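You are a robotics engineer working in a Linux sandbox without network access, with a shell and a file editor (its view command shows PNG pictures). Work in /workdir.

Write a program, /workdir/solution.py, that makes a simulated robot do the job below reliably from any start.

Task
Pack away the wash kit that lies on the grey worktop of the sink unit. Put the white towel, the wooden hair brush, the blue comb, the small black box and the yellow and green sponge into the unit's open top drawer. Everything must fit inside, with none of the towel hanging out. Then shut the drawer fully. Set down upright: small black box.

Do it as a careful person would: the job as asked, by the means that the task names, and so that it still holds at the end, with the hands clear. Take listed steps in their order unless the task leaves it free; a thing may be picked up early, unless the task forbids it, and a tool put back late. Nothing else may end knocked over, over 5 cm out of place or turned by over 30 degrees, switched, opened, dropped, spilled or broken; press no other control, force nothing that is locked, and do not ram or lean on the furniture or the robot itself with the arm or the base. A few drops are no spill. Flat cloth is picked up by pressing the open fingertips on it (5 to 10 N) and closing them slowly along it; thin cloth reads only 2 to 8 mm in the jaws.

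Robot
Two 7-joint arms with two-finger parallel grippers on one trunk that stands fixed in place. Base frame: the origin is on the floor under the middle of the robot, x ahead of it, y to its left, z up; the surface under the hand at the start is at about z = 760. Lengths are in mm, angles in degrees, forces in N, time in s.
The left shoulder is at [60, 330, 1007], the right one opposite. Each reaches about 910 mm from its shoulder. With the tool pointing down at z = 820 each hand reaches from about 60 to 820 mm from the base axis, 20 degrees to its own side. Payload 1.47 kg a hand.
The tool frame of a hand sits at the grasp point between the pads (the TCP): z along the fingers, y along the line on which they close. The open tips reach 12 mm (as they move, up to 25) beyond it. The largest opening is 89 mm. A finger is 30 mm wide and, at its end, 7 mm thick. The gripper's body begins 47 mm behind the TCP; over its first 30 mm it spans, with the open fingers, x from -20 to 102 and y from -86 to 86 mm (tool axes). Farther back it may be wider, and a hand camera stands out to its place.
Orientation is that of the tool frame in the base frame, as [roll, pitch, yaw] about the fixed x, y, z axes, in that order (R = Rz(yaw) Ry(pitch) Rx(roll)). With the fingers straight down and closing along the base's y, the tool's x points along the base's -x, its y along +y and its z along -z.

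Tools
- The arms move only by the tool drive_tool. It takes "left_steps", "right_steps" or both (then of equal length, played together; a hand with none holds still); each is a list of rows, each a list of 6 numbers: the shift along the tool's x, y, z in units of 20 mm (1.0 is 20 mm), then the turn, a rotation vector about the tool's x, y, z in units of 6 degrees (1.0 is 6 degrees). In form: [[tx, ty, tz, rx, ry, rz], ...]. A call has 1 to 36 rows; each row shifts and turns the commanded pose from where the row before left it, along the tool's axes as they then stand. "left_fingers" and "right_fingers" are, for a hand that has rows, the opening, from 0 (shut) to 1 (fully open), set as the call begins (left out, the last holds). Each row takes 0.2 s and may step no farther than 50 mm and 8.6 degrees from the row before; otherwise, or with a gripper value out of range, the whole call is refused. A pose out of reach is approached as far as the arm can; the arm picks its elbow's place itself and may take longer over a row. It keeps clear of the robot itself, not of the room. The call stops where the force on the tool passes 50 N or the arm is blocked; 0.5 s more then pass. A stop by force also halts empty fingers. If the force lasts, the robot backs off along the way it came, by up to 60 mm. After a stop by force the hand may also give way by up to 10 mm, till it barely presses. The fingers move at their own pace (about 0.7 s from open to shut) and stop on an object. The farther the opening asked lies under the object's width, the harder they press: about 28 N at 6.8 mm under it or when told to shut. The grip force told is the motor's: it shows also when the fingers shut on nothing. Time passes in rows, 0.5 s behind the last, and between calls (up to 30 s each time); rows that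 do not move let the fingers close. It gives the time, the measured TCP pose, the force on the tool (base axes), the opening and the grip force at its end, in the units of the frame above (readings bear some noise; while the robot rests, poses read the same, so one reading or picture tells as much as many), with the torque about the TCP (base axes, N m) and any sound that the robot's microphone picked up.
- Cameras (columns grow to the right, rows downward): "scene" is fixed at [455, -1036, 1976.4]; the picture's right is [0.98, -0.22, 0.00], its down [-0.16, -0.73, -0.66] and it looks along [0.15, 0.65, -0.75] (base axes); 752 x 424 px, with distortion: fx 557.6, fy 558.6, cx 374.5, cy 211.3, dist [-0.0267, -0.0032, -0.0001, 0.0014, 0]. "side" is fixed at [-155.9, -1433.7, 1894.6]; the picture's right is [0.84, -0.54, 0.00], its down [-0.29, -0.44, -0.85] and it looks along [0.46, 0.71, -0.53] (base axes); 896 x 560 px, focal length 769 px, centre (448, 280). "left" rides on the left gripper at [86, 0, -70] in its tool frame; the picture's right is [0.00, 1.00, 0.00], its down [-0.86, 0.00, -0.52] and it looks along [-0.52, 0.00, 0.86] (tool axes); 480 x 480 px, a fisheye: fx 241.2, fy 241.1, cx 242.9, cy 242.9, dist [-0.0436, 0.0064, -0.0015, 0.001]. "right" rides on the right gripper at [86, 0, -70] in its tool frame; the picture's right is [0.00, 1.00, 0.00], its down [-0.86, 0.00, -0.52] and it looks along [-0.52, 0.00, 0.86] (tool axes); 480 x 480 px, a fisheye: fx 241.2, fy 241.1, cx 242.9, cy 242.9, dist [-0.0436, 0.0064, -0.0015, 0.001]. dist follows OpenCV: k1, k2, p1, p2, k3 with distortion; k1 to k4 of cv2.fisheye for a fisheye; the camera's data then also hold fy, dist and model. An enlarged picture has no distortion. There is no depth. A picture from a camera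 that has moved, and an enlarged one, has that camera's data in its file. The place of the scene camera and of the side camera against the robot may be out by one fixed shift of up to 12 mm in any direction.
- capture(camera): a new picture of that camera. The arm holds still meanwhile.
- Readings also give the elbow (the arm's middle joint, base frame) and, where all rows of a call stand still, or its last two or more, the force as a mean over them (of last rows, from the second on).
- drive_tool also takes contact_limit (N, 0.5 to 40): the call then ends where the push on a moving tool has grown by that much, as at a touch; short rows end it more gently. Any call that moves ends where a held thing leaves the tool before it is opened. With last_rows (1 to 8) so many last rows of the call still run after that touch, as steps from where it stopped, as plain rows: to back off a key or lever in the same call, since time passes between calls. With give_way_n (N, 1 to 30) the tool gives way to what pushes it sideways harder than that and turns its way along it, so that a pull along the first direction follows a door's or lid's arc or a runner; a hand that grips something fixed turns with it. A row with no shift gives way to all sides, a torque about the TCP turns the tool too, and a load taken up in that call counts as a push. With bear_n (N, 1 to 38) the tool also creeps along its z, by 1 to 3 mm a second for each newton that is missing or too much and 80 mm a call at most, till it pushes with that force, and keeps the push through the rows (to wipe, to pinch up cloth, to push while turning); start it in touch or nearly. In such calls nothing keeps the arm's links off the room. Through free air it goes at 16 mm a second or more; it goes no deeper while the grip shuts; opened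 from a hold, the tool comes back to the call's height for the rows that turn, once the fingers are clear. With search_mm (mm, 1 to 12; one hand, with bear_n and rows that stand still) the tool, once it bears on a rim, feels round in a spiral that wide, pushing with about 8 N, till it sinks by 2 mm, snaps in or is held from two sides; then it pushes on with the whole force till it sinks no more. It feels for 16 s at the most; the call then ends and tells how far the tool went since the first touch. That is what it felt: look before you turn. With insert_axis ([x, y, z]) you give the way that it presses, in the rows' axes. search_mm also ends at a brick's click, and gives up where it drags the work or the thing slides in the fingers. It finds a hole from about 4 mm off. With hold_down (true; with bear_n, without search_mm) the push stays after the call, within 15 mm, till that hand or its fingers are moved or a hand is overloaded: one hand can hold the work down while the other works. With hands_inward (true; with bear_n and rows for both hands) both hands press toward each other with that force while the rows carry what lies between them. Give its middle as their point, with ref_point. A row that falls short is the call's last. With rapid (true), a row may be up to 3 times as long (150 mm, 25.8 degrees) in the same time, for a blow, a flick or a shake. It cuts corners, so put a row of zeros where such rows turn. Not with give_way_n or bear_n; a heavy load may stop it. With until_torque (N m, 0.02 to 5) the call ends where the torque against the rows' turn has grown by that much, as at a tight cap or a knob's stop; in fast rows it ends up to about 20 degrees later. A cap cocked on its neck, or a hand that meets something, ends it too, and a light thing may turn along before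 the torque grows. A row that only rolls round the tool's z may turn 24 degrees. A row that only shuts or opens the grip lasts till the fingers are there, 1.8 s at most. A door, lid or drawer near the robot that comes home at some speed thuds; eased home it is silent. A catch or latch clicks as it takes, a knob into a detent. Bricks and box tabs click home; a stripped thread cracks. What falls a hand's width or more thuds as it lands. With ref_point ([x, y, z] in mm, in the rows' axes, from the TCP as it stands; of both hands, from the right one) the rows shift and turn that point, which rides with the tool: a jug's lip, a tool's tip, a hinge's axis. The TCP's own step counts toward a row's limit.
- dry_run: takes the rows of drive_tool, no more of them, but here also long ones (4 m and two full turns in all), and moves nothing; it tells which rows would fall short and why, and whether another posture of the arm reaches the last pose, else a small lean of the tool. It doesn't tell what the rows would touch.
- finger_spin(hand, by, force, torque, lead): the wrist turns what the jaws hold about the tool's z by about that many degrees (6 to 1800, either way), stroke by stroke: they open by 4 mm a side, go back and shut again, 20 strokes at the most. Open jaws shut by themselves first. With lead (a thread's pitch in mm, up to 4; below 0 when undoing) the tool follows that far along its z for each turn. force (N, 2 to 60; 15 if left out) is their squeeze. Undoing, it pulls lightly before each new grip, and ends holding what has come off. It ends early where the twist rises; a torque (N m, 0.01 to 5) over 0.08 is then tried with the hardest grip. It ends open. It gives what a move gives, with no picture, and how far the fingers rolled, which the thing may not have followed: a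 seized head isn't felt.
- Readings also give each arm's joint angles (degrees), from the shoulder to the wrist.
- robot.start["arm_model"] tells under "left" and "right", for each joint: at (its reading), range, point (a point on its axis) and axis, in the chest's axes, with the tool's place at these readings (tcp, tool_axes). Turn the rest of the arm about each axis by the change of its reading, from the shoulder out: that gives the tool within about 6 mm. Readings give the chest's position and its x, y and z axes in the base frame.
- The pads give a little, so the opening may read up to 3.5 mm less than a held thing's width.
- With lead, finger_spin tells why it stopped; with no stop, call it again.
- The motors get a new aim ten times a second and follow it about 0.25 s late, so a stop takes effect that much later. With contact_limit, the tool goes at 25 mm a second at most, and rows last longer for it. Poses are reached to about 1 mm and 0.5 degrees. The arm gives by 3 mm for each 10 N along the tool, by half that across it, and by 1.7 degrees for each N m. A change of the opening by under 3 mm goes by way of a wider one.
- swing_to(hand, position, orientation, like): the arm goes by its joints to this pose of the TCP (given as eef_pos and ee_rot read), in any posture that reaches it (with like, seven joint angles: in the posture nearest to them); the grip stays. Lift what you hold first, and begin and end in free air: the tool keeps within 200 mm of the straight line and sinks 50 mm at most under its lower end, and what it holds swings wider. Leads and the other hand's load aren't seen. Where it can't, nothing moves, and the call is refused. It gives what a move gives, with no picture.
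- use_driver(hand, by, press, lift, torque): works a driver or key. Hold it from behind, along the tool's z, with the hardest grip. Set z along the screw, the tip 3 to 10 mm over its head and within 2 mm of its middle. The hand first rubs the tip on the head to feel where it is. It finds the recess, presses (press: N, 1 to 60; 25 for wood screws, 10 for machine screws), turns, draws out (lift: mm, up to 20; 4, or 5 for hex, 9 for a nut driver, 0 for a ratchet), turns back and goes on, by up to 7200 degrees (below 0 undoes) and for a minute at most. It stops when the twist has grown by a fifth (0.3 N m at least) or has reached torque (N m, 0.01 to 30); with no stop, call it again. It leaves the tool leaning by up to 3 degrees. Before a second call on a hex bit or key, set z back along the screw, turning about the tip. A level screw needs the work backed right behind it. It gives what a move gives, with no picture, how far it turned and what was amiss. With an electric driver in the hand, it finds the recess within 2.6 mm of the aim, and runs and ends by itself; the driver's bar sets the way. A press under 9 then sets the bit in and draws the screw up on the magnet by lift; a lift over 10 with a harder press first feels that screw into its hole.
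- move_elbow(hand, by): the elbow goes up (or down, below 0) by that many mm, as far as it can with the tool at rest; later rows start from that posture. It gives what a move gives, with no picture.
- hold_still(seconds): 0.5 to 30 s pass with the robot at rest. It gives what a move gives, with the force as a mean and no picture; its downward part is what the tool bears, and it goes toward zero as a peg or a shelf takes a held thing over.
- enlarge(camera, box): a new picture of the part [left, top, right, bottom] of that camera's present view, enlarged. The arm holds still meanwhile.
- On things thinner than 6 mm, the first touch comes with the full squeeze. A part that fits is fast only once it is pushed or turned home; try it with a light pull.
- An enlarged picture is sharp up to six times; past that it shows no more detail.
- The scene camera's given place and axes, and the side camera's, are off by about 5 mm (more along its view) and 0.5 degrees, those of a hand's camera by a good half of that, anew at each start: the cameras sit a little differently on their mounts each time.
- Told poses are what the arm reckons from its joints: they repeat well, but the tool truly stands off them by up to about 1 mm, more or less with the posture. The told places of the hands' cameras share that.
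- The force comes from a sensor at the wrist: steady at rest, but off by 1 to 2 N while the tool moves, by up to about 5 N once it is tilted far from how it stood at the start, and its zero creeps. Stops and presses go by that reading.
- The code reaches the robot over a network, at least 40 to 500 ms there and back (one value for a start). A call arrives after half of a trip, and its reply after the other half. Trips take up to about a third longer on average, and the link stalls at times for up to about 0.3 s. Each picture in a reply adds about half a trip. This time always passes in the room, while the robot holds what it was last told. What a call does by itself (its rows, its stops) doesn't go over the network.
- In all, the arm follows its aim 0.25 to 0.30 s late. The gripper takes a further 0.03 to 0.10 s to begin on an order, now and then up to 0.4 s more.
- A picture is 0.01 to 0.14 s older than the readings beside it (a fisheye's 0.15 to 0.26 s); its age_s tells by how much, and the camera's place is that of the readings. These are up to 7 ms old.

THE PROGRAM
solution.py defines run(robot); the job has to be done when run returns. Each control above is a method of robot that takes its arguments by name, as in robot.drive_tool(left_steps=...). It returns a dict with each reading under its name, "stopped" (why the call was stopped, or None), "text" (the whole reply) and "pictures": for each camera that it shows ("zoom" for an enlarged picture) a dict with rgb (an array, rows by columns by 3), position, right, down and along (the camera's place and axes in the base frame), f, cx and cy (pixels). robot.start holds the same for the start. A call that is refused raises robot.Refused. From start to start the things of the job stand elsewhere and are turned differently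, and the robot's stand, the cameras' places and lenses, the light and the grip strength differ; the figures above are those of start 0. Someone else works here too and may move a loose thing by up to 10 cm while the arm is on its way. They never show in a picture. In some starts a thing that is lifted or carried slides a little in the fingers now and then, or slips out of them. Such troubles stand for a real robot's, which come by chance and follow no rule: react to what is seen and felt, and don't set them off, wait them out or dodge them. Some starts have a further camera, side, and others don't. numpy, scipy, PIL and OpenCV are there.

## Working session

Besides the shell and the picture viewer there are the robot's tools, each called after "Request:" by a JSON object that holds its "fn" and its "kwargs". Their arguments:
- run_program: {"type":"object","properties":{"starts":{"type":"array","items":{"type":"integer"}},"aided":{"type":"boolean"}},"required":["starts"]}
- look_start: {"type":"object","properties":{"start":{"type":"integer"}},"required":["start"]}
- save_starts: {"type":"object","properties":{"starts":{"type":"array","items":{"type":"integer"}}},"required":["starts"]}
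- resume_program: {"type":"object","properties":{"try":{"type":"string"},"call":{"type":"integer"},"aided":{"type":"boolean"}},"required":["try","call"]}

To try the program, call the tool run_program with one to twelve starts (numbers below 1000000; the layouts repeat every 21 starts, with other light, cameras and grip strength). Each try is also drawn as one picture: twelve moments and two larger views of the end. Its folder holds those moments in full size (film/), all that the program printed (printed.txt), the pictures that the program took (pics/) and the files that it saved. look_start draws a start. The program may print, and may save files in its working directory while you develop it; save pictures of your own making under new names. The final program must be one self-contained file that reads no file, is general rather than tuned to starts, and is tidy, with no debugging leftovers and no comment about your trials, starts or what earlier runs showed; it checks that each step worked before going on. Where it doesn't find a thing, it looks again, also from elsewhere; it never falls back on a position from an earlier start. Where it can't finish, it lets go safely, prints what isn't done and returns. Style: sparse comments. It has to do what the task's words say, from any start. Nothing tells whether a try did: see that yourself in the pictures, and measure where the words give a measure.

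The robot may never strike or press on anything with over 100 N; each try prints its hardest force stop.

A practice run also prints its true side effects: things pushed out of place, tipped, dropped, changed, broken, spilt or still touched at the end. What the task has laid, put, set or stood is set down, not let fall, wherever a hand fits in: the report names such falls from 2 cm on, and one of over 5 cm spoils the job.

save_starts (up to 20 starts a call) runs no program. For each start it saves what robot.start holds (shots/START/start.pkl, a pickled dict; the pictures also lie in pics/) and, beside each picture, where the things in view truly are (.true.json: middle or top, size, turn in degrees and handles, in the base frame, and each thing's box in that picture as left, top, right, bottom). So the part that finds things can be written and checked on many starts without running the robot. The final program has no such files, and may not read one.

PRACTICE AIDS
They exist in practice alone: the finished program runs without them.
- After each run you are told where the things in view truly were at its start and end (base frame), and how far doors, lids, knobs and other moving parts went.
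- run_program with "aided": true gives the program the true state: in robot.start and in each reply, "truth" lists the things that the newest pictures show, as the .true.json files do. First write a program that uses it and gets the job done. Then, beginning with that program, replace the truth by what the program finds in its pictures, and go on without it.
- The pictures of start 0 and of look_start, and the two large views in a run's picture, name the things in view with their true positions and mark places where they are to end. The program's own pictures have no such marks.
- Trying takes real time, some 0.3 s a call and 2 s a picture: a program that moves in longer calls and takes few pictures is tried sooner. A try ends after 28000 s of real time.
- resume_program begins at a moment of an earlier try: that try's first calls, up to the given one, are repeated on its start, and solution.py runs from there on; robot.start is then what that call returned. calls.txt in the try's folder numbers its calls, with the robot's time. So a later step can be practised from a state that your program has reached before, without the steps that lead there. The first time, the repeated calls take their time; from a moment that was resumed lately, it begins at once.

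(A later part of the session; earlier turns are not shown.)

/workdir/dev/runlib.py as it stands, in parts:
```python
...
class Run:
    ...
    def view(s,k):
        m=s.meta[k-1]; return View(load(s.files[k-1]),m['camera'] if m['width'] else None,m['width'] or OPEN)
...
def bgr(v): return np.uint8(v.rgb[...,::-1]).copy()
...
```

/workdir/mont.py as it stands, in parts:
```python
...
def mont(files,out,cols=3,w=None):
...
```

```bash
cd /workdir; cat dev/runlib.py; cat dev/debug.py; cat dev/x_invert.py; ls runs/031*; ls runs | tail
```

```text
from sol import *
import pickle,glob,sys,re
from camlib import load
sys.path.append('/workdir'); from mont import mont
NAMES={'brush':'wooden hair brush','comb':'comb','box':'small black box','sponge':'sponge'}
class Run:
    def __init__(s,n):
        n=str(n).split('.'); s.dir=glob.glob(f'/workdir/runs/{int(n[0]):03d}_start'+(n[1] if n[1:] else '*'))[0]
        s.start=int(s.dir.split('start')[-1]); s.name=f'{n[0]}.{s.start}'
        s.meta=pickle.load(open(s.dir+'/pics.pkl','rb'))
        s.files=[f for f in sorted(glob.glob(s.dir+'/pics/*.png')) if not f.split('/')[-1].startswith('000')]
    def __len__(s): return min(len(s.meta),len(s.files))
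    def unit(s,k):
        first=next((i for i,m in enumerate(s.meta) if m['unit'][0]!=s.meta[0]['unit'][0]),0)
        return Unit(*s.meta[max(k-1,first)]['unit'])
    def view(s,k):
        m=s.meta[k-1]; return View(load(s.files[k-1]),m['camera'] if m['width'] else None,m['width'] or OPEN)
    def scene(s,k):
        u=s.unit(k); return Colours(s.view(k).placed(u),u)
    def true(s,k,n):
        T={t['name']:t for t in s.meta[k-1]['truth'] or []}; t=T.get(NAMES[n]); unit=s.unit(k)
        if not t: return None
        c=unit.point(t['centre'])
        if n=='sponge':
            q=np.array(t['corners'])[:,:2]; y=bearing(max((q[1]-q[0],q[2]-q[1]),key=np.linalg.norm))
        else: y=t['yaw']+(90 if n=='box' else 0)
        y-=unit.yaw
        return c[:2]+(45.5*heading(y) if n=='brush' else 0),y,c[2]
def runs(*ns): return [Run(f"{n}.{d.split('start')[-1]}") for n in ns for d in sorted(glob.glob(f'/workdir/runs/{int(n):03d}_*'))]
def start_views(R): return [View(load(f),c if (c:=f.split('_')[-1][:-4]) in SHOULDER else None) for f in sorted(glob.glob(R.dir+'/pics/000_*.png'))]
def bgr(v): return np.uint8(v.rgb[...,::-1]).copy()
if __name__=='__main__':
    R=Run(sys.argv[1]); ks=[int(k) for k in sys.argv[3:]]; ims=[]
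    for k in ks:
        im=cv2.resize(bgr(R.view(k)),(480,480),interpolation=cv2.INTER_AREA); cv2.putText(im,str(k),(3,16),0,.6,(0,0,255),2); ims.append(im)
    mont(ims,'/workdir/pics/m.png',int(sys.argv[2]))


import pickle as _pickle
_JOB = None
def _fmt(x):
    if isinstance(x, (float, np.floating)): return "%.0f" % x if abs(x) >= 10 else "%.1f" % x
    if isinstance(x, (list, tuple, np.ndarray)): return "(" + " ".join(_fmt(y) for y in x) + ")"
    return str(x)
def log(*a):
    print("%5.1f" % _JOB.arms.reading.get("clock", 0), *map(_fmt, a), file=open("log.txt", "a"))
_PICS = []
def log_start(job):
    global _JOB
    _JOB = job
    take = job.arms.picture
    def picture(camera, box=None):
        view = take(camera, box)
        u = job.arms.unit
        _PICS.append(dict(camera=camera, width=job.arms.width(camera) if camera in SHOULDER else None, clock=job.arms.reading.get("clock"),
                          unit=u and (u.x, u.y, u.yaw, u.pull, u.mounts), truth=getattr(job.arms, "shot", {}).get("truth")))
        _pickle.dump(_PICS, open("pics.pkl", "wb"))
        return view
    job.arms.picture = picture
    drive, last = job.arms.drive, [350.0]
    def slid(reply):
        for t in reply.get("truth") or []:
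            if t["name"] == "top wash unit drawer" and abs(t["now"] - last[0]) > 0.3:
                last[0] = t["now"]; log("DRAWER", "%.1f" % t["now"])
    def driven(hand, rows, width=None, **options):
        stopped = drive(hand, rows, width, **options)
        r = job.arms.reading
        if job.arms.unit: log("drive", len(rows), job.arms.measured(hand), job.arms.force(hand), r[hand + "_joint angles"], job.arms.unit.point(r[hand + "_elbow"]), r.get("sound") or "")
        slid(r)
        return stopped
    job.arms.drive = driven
    def picture2(camera, box=None):
        view = picture(camera, box); slid(job.arms.shot); return view
    job.arms.picture = picture2
_NAMES = {'brush': 'wooden hair brush', 'comb': 'comb', 'box': 'small black box', 'sponge': 'sponge'}
def log_seen(job, seen):
    T = {t["name"]: t for t in getattr(job.arms, "shot", {}).get("truth") or []}
    out = []
    for n, f in seen.items():
        s = "%s%s%s e%.1f" % (n, _fmt([*f.place, f.yaw]), "" if f.stands else "!", f.error)
        t = T.get(_NAMES[n])
        if t:
            c = job.arms.unit.point(t["centre"])
            if n == "sponge":
                k = np.array(t["corners"])[:, :2]; y = bearing(max((k[1] - k[0], k[2] - k[1]), key=np.linalg.norm))
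            else: y = t["yaw"] + (90 if n == "box" else 0)
            y -= job.arms.unit.yaw
            d = f.place - c[:2] - (45.5 * heading(y) if n == "brush" else 0)
            s += " d(%.0f %.0f %.0f)" % (*d, wrap(f.yaw - y, {"brush": 360, "box": 90}.get(n, 180)))
        out.append(s)
    log("seen#%d" % len(_PICS), " | ".join(out))
def log_held(job, move, thing):
    if "truth" not in job.arms.robot.start or not job.holds(move, thing): return
    job.arms.picture(move.hand)
    t = [t for t in job.arms.shot["truth"] if t["name"] == _NAMES[thing.name]]
    if not t: return log("held ?", thing.name)
    p = job.arms.measured(move.hand); t = t[0]
    was = (thing.world(np.array([-45.5 * (thing.name == "brush"), 0, thing.size[2] / 2])) - move.grasp[:3]) @ tool_axes(move.grasp)
    log("held", thing.name, (job.arms.unit.point(t["centre"]) - p[:3]) @ tool_axes(p) - was, "tilt", t.get("tilt"))


def run(robot):
    job = Job(robot)
    log_start(job)
    real, first = job.pack, [True]

    def pack(name):
        if name == "box" and first[0]:
            first[0] = False
            job.plan.box_up = np.array([0, 0, -1.0])
            real(name)
            log("INVERTED")
            job.plan.box_up = job.label_sought = None
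            job.fallen.add("box")
        return real(name)
    job.pack = pack
    job.attempt(job.work)
    print(job.packed, job.shut)
runs/031_start23:
calls.txt
film
film.png
log.txt
pics
pics.pkl
printed.txt
solution.py

runs/031_start24:
calls.txt
film
film.png
log.txt
pics
pics.pkl
printed.txt
solution.py

runs/031_start33:
calls.txt
film
film.png
log.txt
pics
pics.pkl
printed.txt
solution.py
027_start5
028_start119
028_start123
028_start150
028_start73
029_start3
030_start3
031_start23
031_start24
031_start33
```

```bash
cd /workdir/dev; python3 runlib.py 31.23 3 6 7 8 80 82 84; grep -n "rim\|heap" ../runs/031_start23/log.txt; cat L
```

```text
44: 72.3 rim (-1.7 4.9 30 36) -5.0 44
45: 72.3 rim (-2.8 -0.1 3.6 6.6) -9.0 0
46: 72.3 rim (39 40 43 46) -2.1 73
47: 72.3 heap 34 ((-257 -136) (25 86)) True
351:490.1 rim (-1.4 9.0 35 40) -7.3 54
352:490.1 rim (-0.6 3.5 6.5 10) -10 45
353:490.1 rim (65 69 71 75) -3.9 78
354:490.1 heap 36 ((-260 -151) (34 143)) True
362:498.3 rim (-1.5 12 24 26) -2.7 54
363:498.3 rim (-0.5 3.5 6.9 9.2) -7.6 44
364:498.3 rim (23 27 29 31) -1.1 77
365:498.3 heap 36 ((-257 -151) (34 146)) True
371:504.6 rim (-12 -7.7 4.8 7.5) 0.6 45
372:504.6 rim (-3.6 5.2 9.8 13) -3.0 50
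373:504.6 rim (-13 -10 -7.8 -3.2) 0.1 0
374:504.6 heap 30 ((-221 -151) (40 146)) False
#!/bin/bash
# L run.start : the log without routine lines
f=$(ls -d /workdir/runs/$(printf %03d ${1%.*})_start${1#*.})
grep -v -E " (reach|rim|drive) " $f/log.txt | cut -c1-${2:-190}
```

View /workdir/pics/m.png

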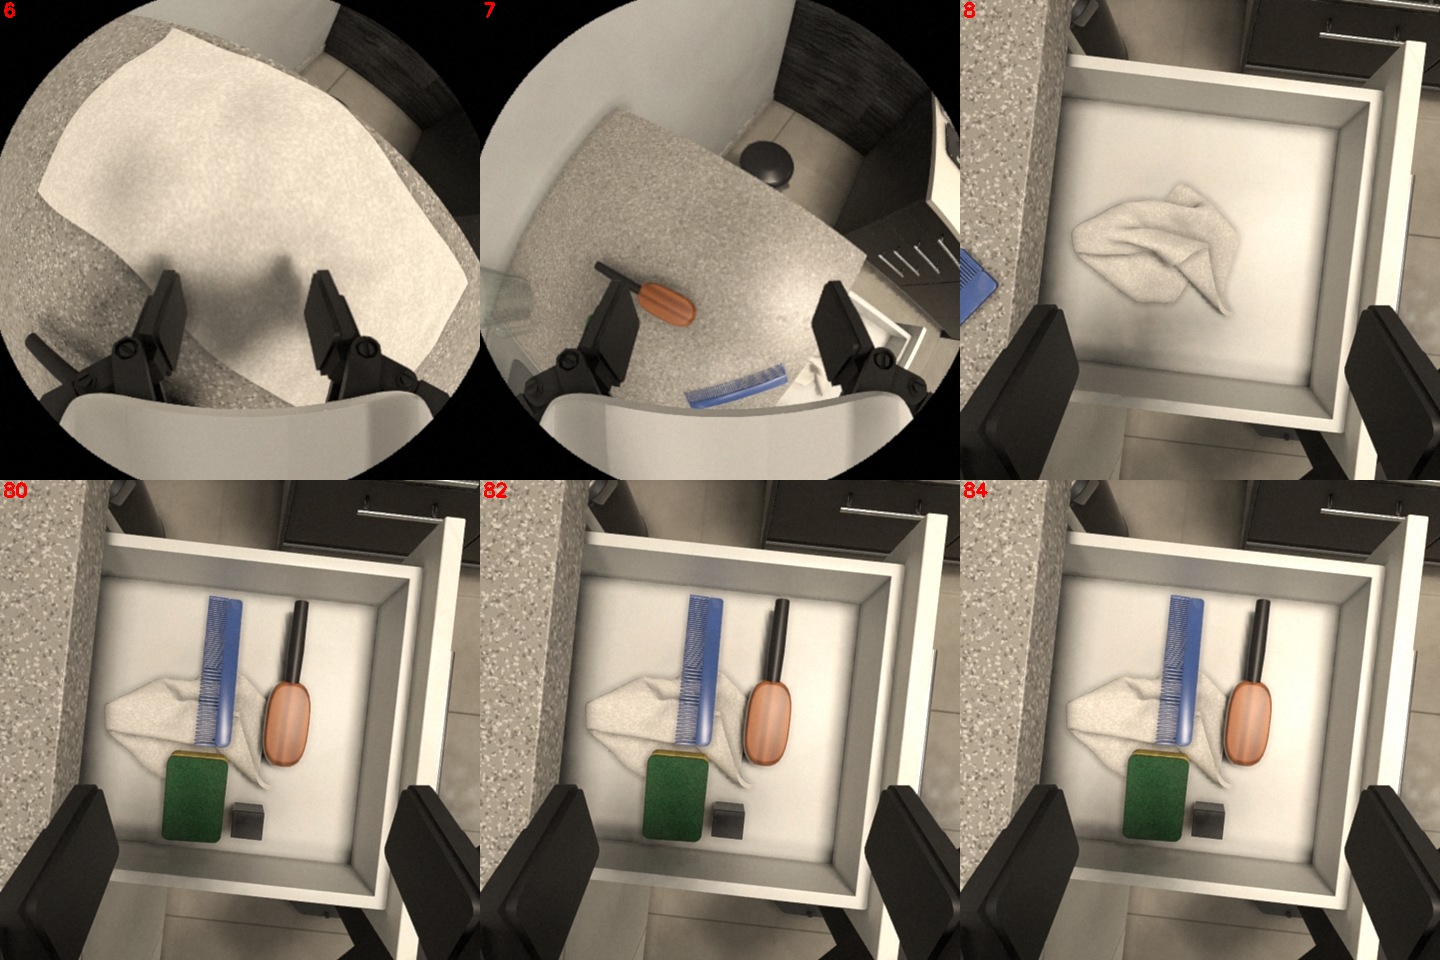

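```bash
cd /workdir/dev; python3 runlib.py 31.23 3 1 2 8; python3 - <<'E'
from runlib import *
R=Run('31.23')
for k in (2,8,80,82,84):
    v=R.view(k); print(k, v.rgb.shape, (v.rgb>=250).mean((0,1)), v.rgb[200:300,250:330].mean((0,1)))
E
cat ../src/20_camera.py; sed -n 1,120p ../src/40_things.py
```

```text
2 (480, 480, 3) [0.11826389 0.06380642 0.00069878] [250.88126 242.582   221.12813]
8 (480, 480, 3) [0.07440104 0.02621962 0.00036024] [239.36462 227.07175 205.69138]
80 (480, 480, 3) [3.80381944e-02 8.30729167e-03 3.47222222e-05] [201.40887 172.293   148.04774]
82 (480, 480, 3) [0.06802083 0.03394965 0.00044271] [208.42087 178.69826 153.52213]
84 (480, 480, 3) [0.10183594 0.06291233 0.00361111] [214.9645 185.729  159.972 ]


class View:
    """A picture with its camera, placed in the base frame or, by `placed`, in the unit's."""

    def __init__(self, picture, hand=None, width=OPEN):
        self.rgb = np.asarray(picture["rgb"])[..., :3].astype(np.float32)
        self.origin = np.array(picture["position"], float)
        self.axes = np.array([picture["right"], picture["down"], picture["along"]], float)
        self.focal = np.array([picture["f"], picture.get("fy", picture["f"])], float)
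        self.centre = np.array([picture["cx"], picture["cy"]], float)
        self.model = picture.get("model")
        self.dist = np.array(picture.get("dist", np.zeros(5)), float)
        self.hand = hand
        self.size = self.rgb.shape[1::-1]
        self.log = np.log(self.rgb.mean(2) + 10)
        self.clear = np.ones(self.log.shape, bool)
        if self.model == "fisheye":
            rows, cols = np.indices(self.log.shape)
            self.clear = np.hypot(cols - self.centre[0], rows - self.centre[1]) < 1.04 * self.focal[0]
        if hand:
            self.clear &= ~self._own_hand(width)

    def _own_hand(self, width):
        tool = CAMERA_AXES.T @ self.axes
        tip, half = tip_reach(width), width / 2
        parts = [corners((-30, -54, -100), (30, 54, -44))]
        for side in (-1, 1):
            parts.append(corners((-17, side * (half - 1), tip - 43), (17, side * (half + 14), tip + 1)))
            parts.append(np.vstack([corners((-16, side * (half - 1), tip - 52), (16, side * (half + 15), tip - 36)),
                                    corners((-16, side * 5, -70), (16, side * (half * 0.8 + 54), -44))]))
        mask = np.zeros(self.log.shape, np.uint8)
        steps = np.linspace(0, 1, 5)[:, None, None, None]
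        for part in parts:
            points = (part[:, None] * steps + part[None] * (1 - steps)).reshape(-1, 3)
            points = self.origin + (points - CAMERA_PLACE) @ tool
            points = points[(points - self.origin) @ self.axes[2] > 3]
            cv2.fillConvexPoly(mask, cv2.convexHull(np.int32(self.project(points).clip(-9e3, 9e3))), 1)
        grow = 2 * int(self.focal[0] / 45) + 1
        return cv2.dilate(mask, np.ones((grow, grow), np.uint8)) > 0

    def placed(self, unit):
        view = object.__new__(View)
        view.__dict__.update(self.__dict__)
        origin, axes = self.origin, self.axes
        if self.hand:
            error = unit.mounts[self.hand]
            origin = origin + error[:3] @ axes
            axes = Rotation.from_rotvec(error[3:], degrees=True).as_matrix() @ axes
        view.origin, view.axes = unit.point(origin), axes @ turn_z(unit.yaw)
        return view

    def project(self, points):
        x, y, z = np.moveaxis((np.asarray(points, float) - self.origin) @ self.axes.T, -1, 0)
        k = self.dist
        if self.model == "fisheye":
            r = np.hypot(x, y) + 1e-9
            angle = np.arctan2(r, z)
            t = np.minimum(angle, 1.5) ** 2
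            gain = angle * (1 + t * (k[0] + t * (k[1] + t * (k[2] + t * k[3])))) / r
            a, b = x * gain, y * gain
        else:
            a, b = x / np.maximum(z, 1e-3), y / np.maximum(z, 1e-3)
            t = np.minimum(a * a + b * b, 2.0)
            gain = 1 + t * (k[0] + t * (k[1] + t * k[4]))
            a, b = (a * gain + 2 * k[2] * a * b + k[3] * (t + 2 * np.minimum(a * a, 2)),
                    b * gain + 2 * k[3] * a * b + k[2] * (t + 2 * np.minimum(b * b, 2)))
        return np.stack([a, b], -1) * self.focal + self.centre

    def rays(self, pixels):
        pixels = np.asarray(pixels, float)
        flat = ((pixels - self.centre) / self.focal).reshape(-1, 1, 2)
        if self.model == "fisheye":
            flat = cv2.fisheye.undistortPoints(flat, np.eye(3), self.dist[:4])
        elif self.model:
            flat = cv2.undistortPoints(flat, np.eye(3), self.dist)
        rays = np.c_[flat.reshape(-1, 2), np.ones(len(flat))] @ self.axes
        return (rays / np.linalg.norm(rays, axis=1)[:, None]).reshape(pixels.shape[:-1] + (3,))

    def on_plane(self, rays, z):
        return self.origin + rays * ((z - self.origin[2]) / np.minimum(rays[..., 2:], -1e-3))

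    def sample(self, image, pixels):
        at = [pixels[..., 1].clip(-9, 9e3), pixels[..., 0].clip(-9, 9e3)]
        return ndimage.map_coordinates(np.asarray(image, np.float32), at, order=1)

    def shows(self, pixels):
        return self.sample(self.clear, pixels) > 0.99


def plane_grid(us, vs, z):
    u, v = np.meshgrid(us, vs, indexing="ij")
    return np.stack([u, v, np.full(u.shape, float(z))], -1)


def hidden(origin, points, boxes):
    """Whether any of the boxes (low, high) lies between the origin and each point."""
    way = points - origin
    way = np.where(np.abs(way) < 1e-6, 1e-6, way)
    result = np.zeros(points.shape[:-1], bool)
    for low, high in boxes:
        a, b = (np.add(low, 1) - origin) / way, (np.add(high, -1) - origin) / way
        enter, leave = np.minimum(a, b).max(-1), np.maximum(a, b).min(-1)
        result |= (enter < leave) & (enter < 1) & (leave > 0)
    return result


SIZES = {"brush": (92.0, 49.0, 37.0), "comb": (175.0, 40.0, 4.0), "box": (34.0, 30.0, 40.0), "sponge": (90.0, 60.0, 32.0)}
ROUNDING = {"brush": 21.0, "comb": 2.0, "box": 1.0, "sponge": 8.0}
BRISTLES, WOOD, HANDLE_LENGTH, HANDLE_WIDTH = 15.0, 25.0, 92.0, 16.0


@dataclass
class Thing:
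    """A rigid thing. For the brush, place and size are its head's, and the handle points against `yaw`."""
    name: str
    place: np.ndarray
    yaw: float
    base: float
    size: tuple
    error: float = 0.0

    @property
    def in_drawer(self):
        return bool(self.base < TOP - 30)

    @property
    def stands(self):
        """Whether it has its usual height; the box may still be upside down."""
        return self.size[2] == SIZES[self.name][2]

    @property
    def overhangs(self):
        """Whether one end juts out over the drawer, far enough for the fingers."""
        along, across = np.abs(heading(self.yaw))
        return not self.in_drawer and abs(self.place[1]) < WALL_IN - 15 and self.place[0] + 24 + 40 * across < 72 * along

    def moved(self, place, yaw, base):
        return Thing(self.name, np.array(place, float), yaw, base, self.size)

    def world(self, points):
        return points @ turn_z(self.yaw).T + [*self.place, self.base]

    def blocks(self):
        half = np.array(self.size) / 2
        blocks = [((0, 0, half[2]), half, min(ROUNDING[self.name], half[1]))]
        if self.name == "brush":
            blocks.append(((-half[0] - HANDLE_LENGTH / 2, 0, half[2]), (HANDLE_LENGTH / 2, HANDLE_WIDTH / 2, half[2]), 0))
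        return [(*self.world(np.array(centre)), *half, self.yaw, radius) for centre, half, radius in blocks]

    def rim(self, z, inset=0.0):
        """Points round the main part at this height, in the thing's own axes."""
        radius = min(ROUNDING[self.name], self.size[1] / 2)
        arcs = [(np.array(self.size[:2]) / 2 - radius) * np.sign(heading(q + 45)) + (radius - inset) * heading(q + a)
                for q in (0, 90, 180, 270) for a in (0, 22, 45, 68, 90)]
        return np.c_[arcs, np.full(len(arcs), z)]

    def coloured_part(self):
        length, _, height = self.size
        if self.name != "brush":
            return np.vstack([self.rim(0), self.rim(height)])
        if self.stands:
            return np.vstack([self.rim(BRISTLES + 2), self.rim(height - 6), self.rim(height, 6)])
        wood = replace(self, size=(length, WOOD, height))
        return np.vstack([wood.rim(0, 6), wood.rim(12), wood.rim(height - 12), wood.rim(height, 6)])

    def footprint(self):
        """Points that cover the thing as seen from above, in its own axes."""
        half = np.array(self.size[:2]) / 2
        points = plane_grid(*[np.linspace(-h, h, int(h / 11) + 2) for h in half], 0).reshape(-1, 3)
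        if self.name == "brush":
            handle = plane_grid(-half[0] - np.linspace(15, HANDLE_LENGTH, 5), [-HANDLE_WIDTH / 2, HANDLE_WIDTH / 2], 0)
            points = np.vstack([points, handle.reshape(-1, 3)])
        return points


class Colours:
    """White-balanced colour ratios of a picture, and the pixels that look at the worktop or into the drawer."""

    def __init__(self, view, unit):
        self.view, self.unit = view, unit
        rgb = np.log(cv2.GaussianBlur(view.rgb, (0, 0), 0.7) + 6)
        self.bright = rgb.mean(2)
        self.rays = view.rays(np.stack(np.indices(view.log.shape)[::-1], -1))
        top, rim = view.on_plane(self.rays, TOP + 15), view.on_plane(self.rays, WALL_TOP)
        on_top = (top[..., 0] > -25) & (top[..., 0] < TOP_BACK) & (top[..., 1] > TOP_RIGHT - 25) & (top[..., 1] < 470)
        inside = (rim[..., 0] > INNER_FRONT - unit.pull - 25) & (top[..., 0] < 0) & (np.abs(rim[..., 1]) < WALL_OUT + 15)
        self.area = (on_top | inside | (view.origin[2] < TOP + 25)) & view.clear
        grey = self.area & (self.bright > np.log(45))
        rgb -= np.median((rgb - self.bright[..., None])[grey], 0) if grey.any() else 0
        self.red, self.green, self.blue = np.moveaxis(rgb, -1, 0)
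        self.tint = rgb.max(2) - rgb.min(2)

    def grain(self, fine, coarse, span):
        """How rough the picture is round each pixel; single edges hardly count."""
        detail = np.abs(ndimage.gaussian_filter(self.view.log, fine) - ndimage.gaussian_filter(self.view.log, coarse))
        return cv2.medianBlur(np.uint8((detail * 4000).clip(0, 255)), span) / 4000

    def mask(self, name, darkness=0.55):
        red, green, blue = self.red, self.green, self.blue
        if name == "comb":
            mask = (blue - red > 0.24) & (blue - green > 0.1)
        elif name == "brush":
            mask = (red - green > 0.22) & (red - blue > 0.36)
        elif name == "sponge":
            mask = (green - blue > 0.2) & (green - red > 0.2) | (green - blue > 0.4) & (red - green < 0.27)
        else:
            level = cv2.resize(np.uint8(np.exp(self.bright).clip(0, 255)), None, fx=0.25, fy=0.25)
            span = 2 * int(self.view.focal[0] / 14) + 1
            level = cv2.morphologyEx(cv2.medianBlur(level, 3), cv2.MORPH_CLOSE, np.ones((span, span), np.uint8))
            level = cv2.resize(cv2.blur(level, (5, 5)), self.view.size)
            mask = (np.exp(self.bright) < darkness * level) & (self.tint < 0.35)
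        mask = np.uint8(mask & self.area & (self.bright > np.log(14) if name != "box" else True))
        if name == "box":
            return cv2.morphologyEx(mask, cv2.MORPH_OPEN, np.ones((3, 3), np.uint8))
        mask = cv2.morphologyEx(mask, cv2.MORPH_CLOSE, np.ones((5, 5), np.uint8))
        return cv2.morphologyEx(mask, cv2.MORPH_OPEN, np.ones((3, 3), np.uint8))

    def covered(self, thing, grow):
        mask = np.zeros(self.bright.shape, np.uint8)
        for u, v, z, *half, yaw, _ in thing.blocks():
            half = np.array(half) + grow
            points = plane_grid(np.linspace(-1, 1, 5), [-1, 1], 0).reshape(-1, 3)
            points = np.vstack([points + [0, 0, 1], points - [0, 0, 1]]) * half @ turn_z(yaw).T + [u, v, z]
            cv2.fillConvexPoly(mask, cv2.convexHull(np.int32(self.view.project(points).clip(-9e3, 9e3))), 1)
```

View /workdir/pics/m.png

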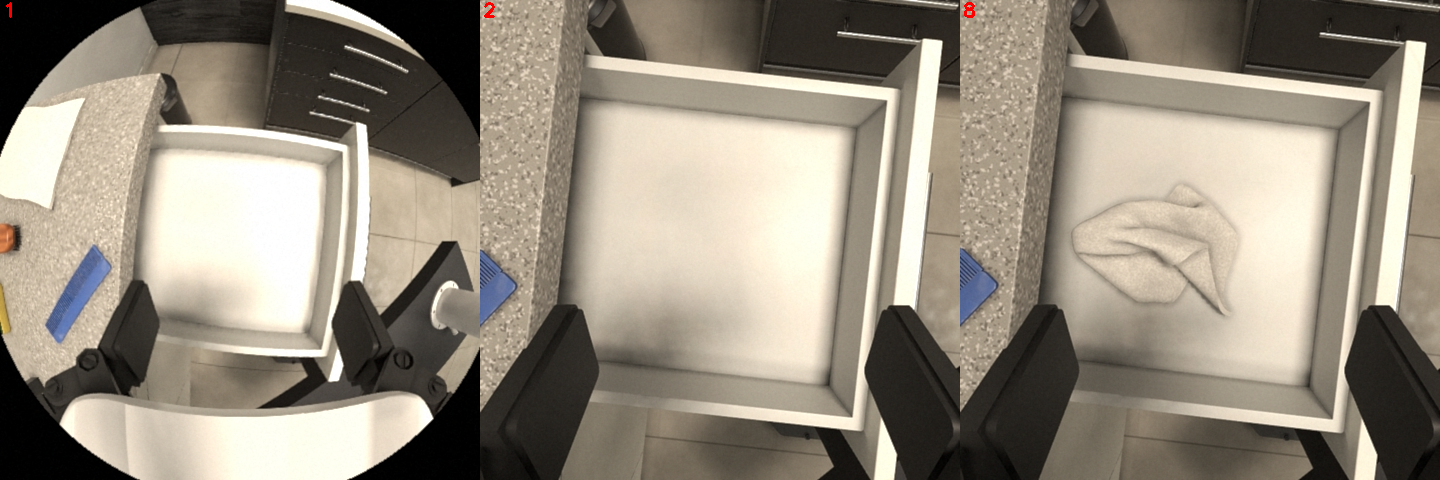

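```bash
cd /workdir/dev; ./L 31.33 170 | sed -n '/INVERTED/,$p'; echo; ./L 31.24 170 | sed -n '1,16p;/INVERTED/,$p'; cat ../src/43_label.py
```

```text
363.9 INVERTED
368.3 seen#48 brush(-190 -2.9 265) e2.8 d(-0 -3 177) | box(-190 101 180) e0.8 d(1 -1 -0)
368.3 seen#49 brush(-190 -4.7 265) e3.4 d(0 -5 177) | box(-189 101 -0.2) e0.4 d(1 -1 -0)
372.9 label (0.0 0.0)
372.9 box up None
375.8 move box (-189 101 799 90 0.0 0.0) 60 12 (-190 100 799 90 0.0 0.0) 2
384.5 grip box (0.2 0.2 -0.6 -0.1 -0.2 -0.1) 35 23 (-0.1 0.3 -0.3)
385.8 carried (-190 101 810 90 -0.2 -0.1) 35 23 (-0.1 0.4 -0.9) None
385.8 held box (1.3 0.7 -0.5) tilt 180
388.2 lower -0.5 (-0.1 0.1 0.1) 34 stopped in row 8 (right hand): the force on the tool changed by as muc
391.3 seen#54 brush(-190 -4.2 266) e2.6 | box(-189 100 0.5) e0.8
391.3 seen#55 brush(-189 -5.1 266) e3.5 | box(-188 100 0.6) e0.3
396.4 label (0.0 0.0)
396.4 box up None
400.9 seen#58 brush(-189 -3.8 256) e4.4 | box(-187 102 181) e1.6 | sponge(91 255 20) e1.4
403.5 move sponge (91 255 936 20 0.0 0.0) 86 12 (-112 94 786 90 0.0 0.0) 5
412.2 grip sponge (0.5 0.2 2.6 -0.0 0.1 0.1) 40 10 (-0.3 0.6 2.7)
418.8 carried (-114 94 823 90 0.1 0.2) 40 9.5 (0.1 0.5 -0.5) None
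418.8 held ? sponge
423.1 lower 3.1 (-0.4 0.5 2.2) 40 stopped in row 7 (right hand): the force on the tool changed by as muc
426.4 seen#61 comb(-113 -69 91) e3.4 | box(-188 101 1.0) e0.9 | sponge(-113 93 89) e2.0
431.9 heap 33 ((-226 -151) (50 110)) False
431.9 seen#62 brush(-186 -2.4 87) e3.3 | comb(-112 -54 91) e2.1 | box(-190 101 0.8) e1.3 | sponge(-114 94 89) e1.4
440.3 push right (-335 -140 790 30 75 0.0) 358 (0.1 -68 -119 151 -12 57 -120)
448.1 DRAWER 203.2
456.0 DRAWER 26.7
457.3 DRAWER 15.5
457.3 pushed (-0.5 -143 790 31 75 -0.6) (-2.2 1.0 -0.1) None
460.4 pushed 4.4 (-2.8 0.1 0.7) stopped in row 12 (right hand): the forc True

  0.0 unit (478 630 90 353) 298 82
  0.0 park right 1
 14.7 elbow (-59 -23 26 91 11 110 149) (-31 -20 8.8 92 3.1 108 158)
 27.8 unit (481 648 90 371) 513 80 (10 2.1 46 1.0 -0.4 -1.5)
 27.8 jug (488 261)
 27.8 seen#4 brush(244 52 350) e4.6 d(6 -1 3) | comb(243 187 4.4) e4.1 d(3 -1 1)
 27.8 seen#4 brush(235 49 -19) e2.9 d(-3 -3 -6) | comb(239 187 2.4) e2.3 d(-0 -1 -1) | box(34 272 59) e2.7 d(1 -0 1) | sponge(159 293 148) e2.5 d(1 0 2)
 27.8 seen#4 brush(236 52 -8.5) e3.1 d(-2 -0 4)
 27.8 towel patch 60 92
 35.7 pinch (248 -76 938 -41 20 0.0) (248 -76 1185 -41 40 0.0)
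 35.7 towel patch 66 99
 44.9 lower -0.8 (-0.2 0.3 1.5) 62 stopped in row 9 (left hand): the force on the tool changed by as much
 60.5 pinched (248 -75 941 -41 20 -0.2) 76 (-0.4 -0.4 6.9)
 75.7 towel carried (-76 -1.1 812 0.0 35 -0.2) 48 (-0.8 0.3 1.3) None
 83.6 towel patch 42 39
 83.6 towel left 0.0
409.9 INVERTED
416.0 seen#47 brush(-212 -97 268) e3.6 | comb(-127 -55 92) e2.8 | box(-221 99 -0.7) e0.9
416.0 seen#48 box(-221 99 -0.8) e0.6
422.4 label (0.0 0.0)
424.6 elbow (-73 -27 36 150 18 44 9.2) (-65 -25 28 151 12 43 14)
427.5 label (22 14)
427.5 box up None
430.7 elbow (-28 -63 64 158 29 55 58) (22 -31 14 158 -30 55 105)
434.1 move box (-221 99 799 -91 0.0 0.0) 60 12 (-221 100 799 -90 0.0 0.0) 2
443.9 grip box (-0.2 0.7 -0.3 0.2 0.1 0.0) 34 27 (-0.1 -0.2 0.4)
445.3 carried (-221 100 810 -91 0.1 0.0) 34 28 (-0.3 -0.1 0.0) None
445.3 held box (0.5 -0.1 0.5) tilt 180
448.0 lower -0.3 (-0.1 -0.1 0.6) 34 stopped in row 7 (left hand): the force on the tool changed by as much
451.6 seen#55 comb(-126 -55 93) e2.9 d(2 -2 -1) | box(-222 99 180) e0.9 d(-0 -1 -1)
451.6 seen#56 box(-222 99 -0.5) e0.6 d(-1 -1 -1)
456.4 elbow (31 -31 -46 149 -26 56 4.1) (14 -24 -30 150 -15 53 -5.1)
459.6 label (0.0 0.0)
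463.4 label (17 12)
463.4 box up None
470.1 seen#61 brush(-221 -105 265) e4.8 d(-10 -7 -7) | box(-226 99 2.2) e3.8 d(-4 -1 2) | sponge(159 291 147) e1.5 d(1 -2 0)
473.9 elbow (31 -32 -87 100 -32 83 4.7) (39 -9.1 -108 102 -9.1 76 -12)
475.7 move sponge (159 291 936 -33 0.0 0.0) 86 12 (-93 84 786 -90 0.0 0.0) 5
485.6 grip sponge (1.2 -0.3 2.3 -0.2 0.2 -0.1) 40 11 (-0.5 0.2 5.5)
493.3 carried (-94 84 824 -90 0.1 0.0) 40 9.2 (-0.1 -0.1 0.3) None
493.3 held sponge (-1.7 0.2 5.8) tilt None
498.3 lower 3.1 (-0.3 0.7 3.2) 40 stopped in row 7 (left hand): the force on the tool changed by as much
501.8 seen#64 comb(-132 -51 94) e3.5 d(-3 2 0) | box(-222 99 -1.0) e1.0 d(-1 -0 -1) | sponge(-97 86 89) e1.7 d(-0 -3 -0)
506.6 heap 41 ((-208 -151) (56 149)) True
506.6 seen#65 brush(-211 -94 -91) e2.8 d(0 4 -2) | comb(-130 -53 93) e1.8 d(-1 -0 0) | box(-220 99 0.2) e1.9 d(1 -0 -0) | sponge(-96 88 91) e1.5 d(-0 -1 1)
512.5 towel left 0.0
515.9 heap 5.9 ((-247 -151) (-187 -46)) False
523.1 push left (-354 0.0 858 -30 30 0.0) 305 (7.1 0.1 13 140 -45 44 115)
531.1 DRAWER 202.0
538.4 DRAWER 47.3
538.4 pushed (-52 1.4 854 -30 30 -0.2) (-3.4 -0.8 1.9) None
538.4 pushed 693 (-3.4 -0.8 1.9) None False
545.5 push left (-54 -140 825 -30 75 0.0) 77 (-0.8 33 -7.8 120 -117 57 157)
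550.0 DRAWER -0.0
550.0 pushed (-5.4 -139 824 -31 75 1.2) (-9.2 3.3 2.7) None
552.2 pushed 208 (-2.2 1.0 1.1) stopped in row 7 (left hand): the force  False
562.1 push left (-5.6 -140 825 -30 75 0.0) 29 (-5.5 34 -9.5 118 -123 53 159)
564.7 pushed (-5.5 -140 825 -29 75 -0.7) (-7.1 2.6 2.3) None
567.0 pushed 208 (-2.3 0.8 0.8) stopped in row 7 (left hand): the force  False
570.8 push left (-5.6 -140 825 -30 75 0.0) 29 (-6.0 34 -9.0 117 -123 53 158)
574.7 pushed (-5.7 -140 825 -30 75 -0.5) (-7.2 2.7 2.1) None
577.0 pushed 208 (-2.0 0.8 0.7) stopped in row 7 (left hand): the force  False
579.5 push left (-5.6 -140 825 -30 75 0.0) 29 (-6.3 34 -8.6 117 -122 53 158)
583.3 pushed (-5.5 -140 825 -30 75 -0.5) (-8.1 3.0 2.1) None
585.6 pushed 208 (-2.5 1.0 0.5) stopped in row 7 (left hand): the force  False


LETTERING = {"end": (-5.2, 5.2, 13.4, 18.8), "papers": (-9.8, 9.8, 4.6, 10.0)}
LABEL_CELL = 0.2


@functools.cache
def lettering():
    """The words on the box's label, as ink over a sheet that spans -11 to 11 mm across and 21 to 3 mm in height."""
    sheet = np.zeros((int(18 / LABEL_CELL), int(22 / LABEL_CELL)), np.float32)
    for word, (left, right, low, high) in LETTERING.items():
        ink = cv2.putText(np.zeros((160, 420), np.uint8), word, (10, 110), cv2.FONT_HERSHEY_SIMPLEX, 3, 255, 5)
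        x, y, width, height = cv2.boundingRect(ink)
        left, right, top, bottom = (round(d / LABEL_CELL) for d in (left + 11, right + 11, 21 - high, 21 - low))
        sheet[top:bottom, left:right] = cv2.resize(ink[y:y + height, x:x + width], (right - left, bottom - top), interpolation=cv2.INTER_AREA)
    return strokes(-sheet)


def strokes(image):
    return np.float32(ndimage.gaussian_filter(image, (2.0, 1.3)) - ndimage.gaussian_filter(image, (6, 4)))


def box_axis(box, k):
    """The direction, up to its sign, of the box's own k-th axis: through the label, across it, or from foot to top."""
    return turn_z(box.yaw)[:, box.size.index(SIZES["box"][k])]


def read_label(view, box, side):
    """Where the box's top points, if the face on this side (1 or -1) shows the label's words; else None."""
    scores = np.zeros(2)
    for k, turn in itertools.product((0, 1), (-4, -2, 0, 2, 4)):
        trial = replace(box, yaw=box.yaw + turn)
        normal, up = side * box_axis(trial, 0), (1 - 2 * k) * box_axis(trial, 2)
        face = plane_grid(np.arange(8, -24, -LABEL_CELL), np.arange(-15, 15, LABEL_CELL), SIZES["box"][0] / 2)
        pixels = view.project(box.world(np.array([0, 0, box.size[2] / 2])) + face @ [up, np.cross(up, normal), normal])
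        if view.shows(pixels).all():
            detail = strokes(view.sample(view.log, pixels))
            limit = 2.5 * np.median(np.abs(detail))
            scores[k] = max(scores[k], cv2.matchTemplate(detail.clip(-limit, limit), lettering(), cv2.TM_CCOEFF_NORMED).max())
    log("label", scores * 100)  #dbg
    return (1 - 2 * scores.argmax()) * box_axis(box, 2) if scores.max() > max(0.3, scores.min() + 0.1) else None
```

```bash
cd /workdir/dev; python3 - <<'E'
from runlib import *
ims=[]
for r,ks in (('31.33',(50,51,56,57)),('31.24',(49,50,51,52))):
    R=Run(r)
    for k in ks:
        v=R.view(k); im=bgr(v); im[~v.clear]=im[~v.clear]//2+np.uint8([0,0,60]); im=cv2.resize(im,(400,400)); cv2.putText(im,r+' '+str(k),(3,16),0,.6,(0,0,255),2); ims.append(im)
mont(ims,'/workdir/pics/m.png',4)
E
cat ../src/30_unit.py
```

```text
@dataclass
class Unit:
    """Where the sink unit stands, how far its drawer is out, and the hand cameras' mounting errors."""
    x: float
    y: float
    yaw: float
    pull: float
    mounts: dict = field(default_factory=lambda: {hand: np.zeros(6) for hand in SHOULDER})

    def point(self, base_point):
        return (np.asarray(base_point, float) - [self.x, self.y, 0]) @ turn_z(self.yaw)

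    def shifted(self, by):
        """The unit that much farther back, with the drawer's front where it was."""
        x, y = [self.x, self.y] + by * heading(self.yaw)
        return replace(self, x=x, y=y, pull=self.pull + by)

    def worktop(self):
        return [((0, TOP_RIGHT, TOP_UNDER), (TOP_BACK, TOP_LEFT, TOP))]

    def drawer(self):
        out = self.pull
        front, back = PANEL_IN - out, INNER_BACK - out
        return [((PANEL_OUT - out, -PANEL_HALF, 690), (front, PANEL_HALF, PANEL_TOP)),
                ((front, -WALL_OUT, 730), (INNER_FRONT - out, WALL_OUT, WALL_TOP)),
                ((front, WALL_IN, 730), (back, WALL_OUT, WALL_TOP)),
                ((front, -WALL_OUT, 730), (back, -WALL_IN, WALL_TOP)),
                ((BAR_U - BAR_RADIUS - out, -BAR_HALF, BAR_Z - BAR_RADIUS),
                 (BAR_U + BAR_RADIUS - out, BAR_HALF, BAR_Z + BAR_RADIUS))]

    def support(self, place):
        """The height of the surface under this place, or None over the sink or the room's floor."""
        u, v = place[:2]
        if 0 <= u <= TOP_BACK and TOP_RIGHT <= v <= TOP_LEFT:
            in_bowl = SINK_BOWL[0] < u < SINK_BOWL[2] and SINK_BOWL[1] < v < SINK_BOWL[3]
            return None if in_bowl else TOP
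        return FLOOR if INNER_FRONT - self.pull < u < 0 and abs(v) < WALL_IN else None


def unit_edges(pull, spacing, from_front=False):
    """Points on the unit's edges: place, axis across the edge, side that is brighter (0: either), part of the drawer."""
    reach = max(INNER_FRONT + 25 - pull, -30)
    lines = [((PANEL_OUT - pull, -190), (PANEL_OUT - pull, 190), PANEL_TOP, 1, 1),
             ((PANEL_IN - pull, -190), (PANEL_IN - pull, 190), PANEL_TOP, -1, 1),
             ((INNER_FRONT - pull, -140), (INNER_FRONT - pull, 140), WALL_TOP, -1, 1),
             ((0, TOP_RIGHT + 15), (0, 600), TOP_UNDER if from_front else TOP, 0, 0),
             ((15, TOP_RIGHT), (550, TOP_RIGHT), TOP, 0, 0),
             ((SINK_BOWL[0], 450), (SINK_BOWL[0], 800), TOP, -1, 0),
             ((175, SINK_BOWL[1]), (450, SINK_BOWL[1]), TOP, -1, 0)]
    for v, bright in ((-WALL_OUT, 1), (-WALL_IN, -1), (WALL_IN, 1), (WALL_OUT, -1)):
        lines.append(((min(INNER_FRONT + 15 - pull, reach - 60), v), (reach, v), WALL_TOP, bright, 0))
    rows = []
    for start, end, z, bright, moves in lines:
        count = int(np.hypot(*np.subtract(end, start)) / spacing) + 2
        rows += [(*p, z, int(start[1] == end[1]), bright, moves) for p in np.linspace(start, end, count)]
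    rows = np.array(rows)
    return rows[:, :3], rows[:, 3].astype(int), rows[:, 4], rows[:, 5]


def unit_guesses(views, pull=350.0, cell=6.0, count=4):
    """The best matches of the unit's edges to the pictures, over all places in reach and all turns."""
    half, border = int(1000 / cell), int(1000 / cell)
    axis = np.arange(-half - border, half + border + 1) * cell
    points, across, bright, _ = unit_edges(pull, 30)
    slopes = []
    for view in views:
        smooth, maps = ndimage.gaussian_filter(view.log, 0.6), {}
        for z in set(points[:, 2]):
            pixels = view.project(plane_grid(axis, axis, z))
            shown = ndimage.binary_erosion(view.shows(pixels), iterations=2)
            slope = np.array(np.gradient(ndimage.gaussian_filter(view.sample(smooth, pixels), 0.7))) * shown
            maps[z] = np.float32(slope / (np.hypot(*slope) + 0.03))
        slopes.append(maps)
    best, best_yaw = np.full((2 * half + 1,) * 2, -np.inf), np.zeros((2 * half + 1,) * 2)
    for yaw in np.arange(-180, 180, 2.0):
        turn = np.float32(turn_z(yaw))
        cells = np.round((points @ turn.T)[:, :2] / cell).astype(int) + border
        total = 0
        for view, maps in zip(views, slopes):
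            score, cache = np.zeros(best.shape, np.float32), {}
            for (i, j), z, k, sign in zip(cells, points[:, 2], across, bright):
                if (z, k, sign) not in cache:
                    along = maps[z][0] * turn[0, k] + maps[z][1] * turn[1, k]
                    cache[z, k, sign] = along * np.float32(sign) if sign else np.abs(along) * np.float32(0.6)
                score += cache[z, k, sign][i:i + 2 * half + 1, j:j + 2 * half + 1]
            slack = 3 if view.hand else 7
            total = total + cv2.dilate(score, np.ones((slack, slack), np.uint8))
        best_yaw[total > best] = yaw
        best = np.maximum(best, total)
    guesses = []
    for _ in range(count):
        i, j = np.unravel_index(np.argmax(best), best.shape)
        guesses.append(Unit((i - half) * cell, (j - half) * cell, best_yaw[i, j], pull))
        best[max(i - 4, 0):i + 5, max(j - 4, 0):j + 5] = -np.inf
    return guesses


def match_edges(view, unit, span):
    """Look across each edge of the unit for the sharpest step within `span` mm."""
    points, across, bright, moves = unit_edges(unit.pull, 14, view.origin[0] < 0)
    pixels = view.project(points)
    tangent = view.project(points + np.eye(3)[1 - across]) - pixels
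    tangent /= np.linalg.norm(tangent, axis=1)[:, None] + 1e-9
    normal = tangent[:, ::-1] * [1, -1]
    scale = np.sum((view.project(points + np.eye(3)[across]) - pixels) * normal, 1)
    normal *= np.sign(scale)[:, None]
    offsets = np.linspace(-1, 1, 25) * np.maximum(span * np.abs(scale), 1.5)[:, None]
    line = pixels[:, None] + offsets[..., None] * normal[:, None]
    smooth = ndimage.gaussian_filter(view.log, 0.6)
    step = sum(sign * view.sample(smooth, line + (sign * 0.7 * normal + shift * tangent)[:, None])
               for sign in (-1, 1) for shift in (-2, 0, 2)) / 3
    step = np.where(bright[:, None] == 0, np.abs(step), step * bright[:, None])
    peak = step.argmax(1)
    seen = view.shows(line).all(1) & ~hidden(view.origin, points, unit.worktop() + unit.drawer()[:4])
    seen &= np.abs(scale) > 0.12
    good = seen & (step.max(1) > 0.04) & (peak > 0) & (peak < 24)
    return points[good], moves[good], line[good, peak[good]], normal[good], int(seen.sum())


def fit_unit(views, unit, spans=(14, 8, 5, 4)):
    """Refine the unit on hand camera pictures; also gives the edge points that agree."""
    def unpack(p):
        return Unit(*p[:4], {"left": p[4:10], "right": p[10:16]})

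    values = np.r_[unit.x, unit.y, unit.yaw, unit.pull, unit.mounts["left"], unit.mounts["right"]]
    prior = np.r_[values[:4], np.zeros(12)]
    spread = np.r_[100, 100, 20, 60, np.tile([1.5] * 3 + [0.2] * 3, 2)]
    for span in spans:
        start = unpack(values.copy())
        matches = [match_edges(view.placed(start), start, span) for view in views]

        def misses(p):
            trial = unpack(p)
            return np.concatenate([np.sum((view.placed(trial).project(points - np.outer(moves, [trial.pull - start.pull, 0, 0]))
                                           - found) * normal, 1) for view, (points, moves, found, normal, _) in zip(views, matches)])

        for scale in (span / 4, span / 6, span / 9):
            weights = 1 / np.hypot(1, misses(values) / scale)
            values = least_squares(lambda p: np.r_[misses(p) * weights, (p - prior) / spread], values, x_scale=spread, max_nfev=3).x
    agree = int(np.sum(np.abs(misses(values)) < 0.8))
    return unpack(values.copy()), agree, agree / max(sum(m[4] for m in matches), 1)


def drawer_pull(view, unit, span):
    """How far the drawer is out: the known value, unless the picture clearly shows its front elsewhere within `span`."""
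    points, _, bright, moves = unit_edges(0, 10)
    points, bright = points[moves > 0], bright[moves > 0]
    shifts = np.arange(-span, span + 1.0)
    lines = points - np.outer(unit.pull + shifts, [1, 0, 0])[:, None]
    inner, outer = (view.project(lines + [side, 0, 0]) for side in (1.5, -1.5))
    seen = view.shows(inner) & view.shows(outer) & ~hidden(view.origin, lines, unit.worktop())
    seen &= ~hidden(view.origin + [unit.pull, 0, 0], points, unit.shifted(-unit.pull).drawer()[:4]) & (lines[..., 0] < -10)
    step = ((view.sample(view.log, inner) - view.sample(view.log, outer)) * bright).clip(-0.1, 0.1) * seen
    score = ndimage.gaussian_filter1d(step.sum(1), 1.0) * ((unit.pull + shifts) < PULL_MAX)
    best = np.argmax(score)
    clear = score[best] > max(0.07 * seen[best].sum(), 4.5) and score[np.abs(shifts) < 6].max() < 0.6 * score[best]
    log("pull", unit.pull, shifts[best], score[best], seen[best].sum(), score[np.abs(shifts) < 6].max()) if clear else 0  #dbg
    return unit.pull + shifts[best] * clear
```

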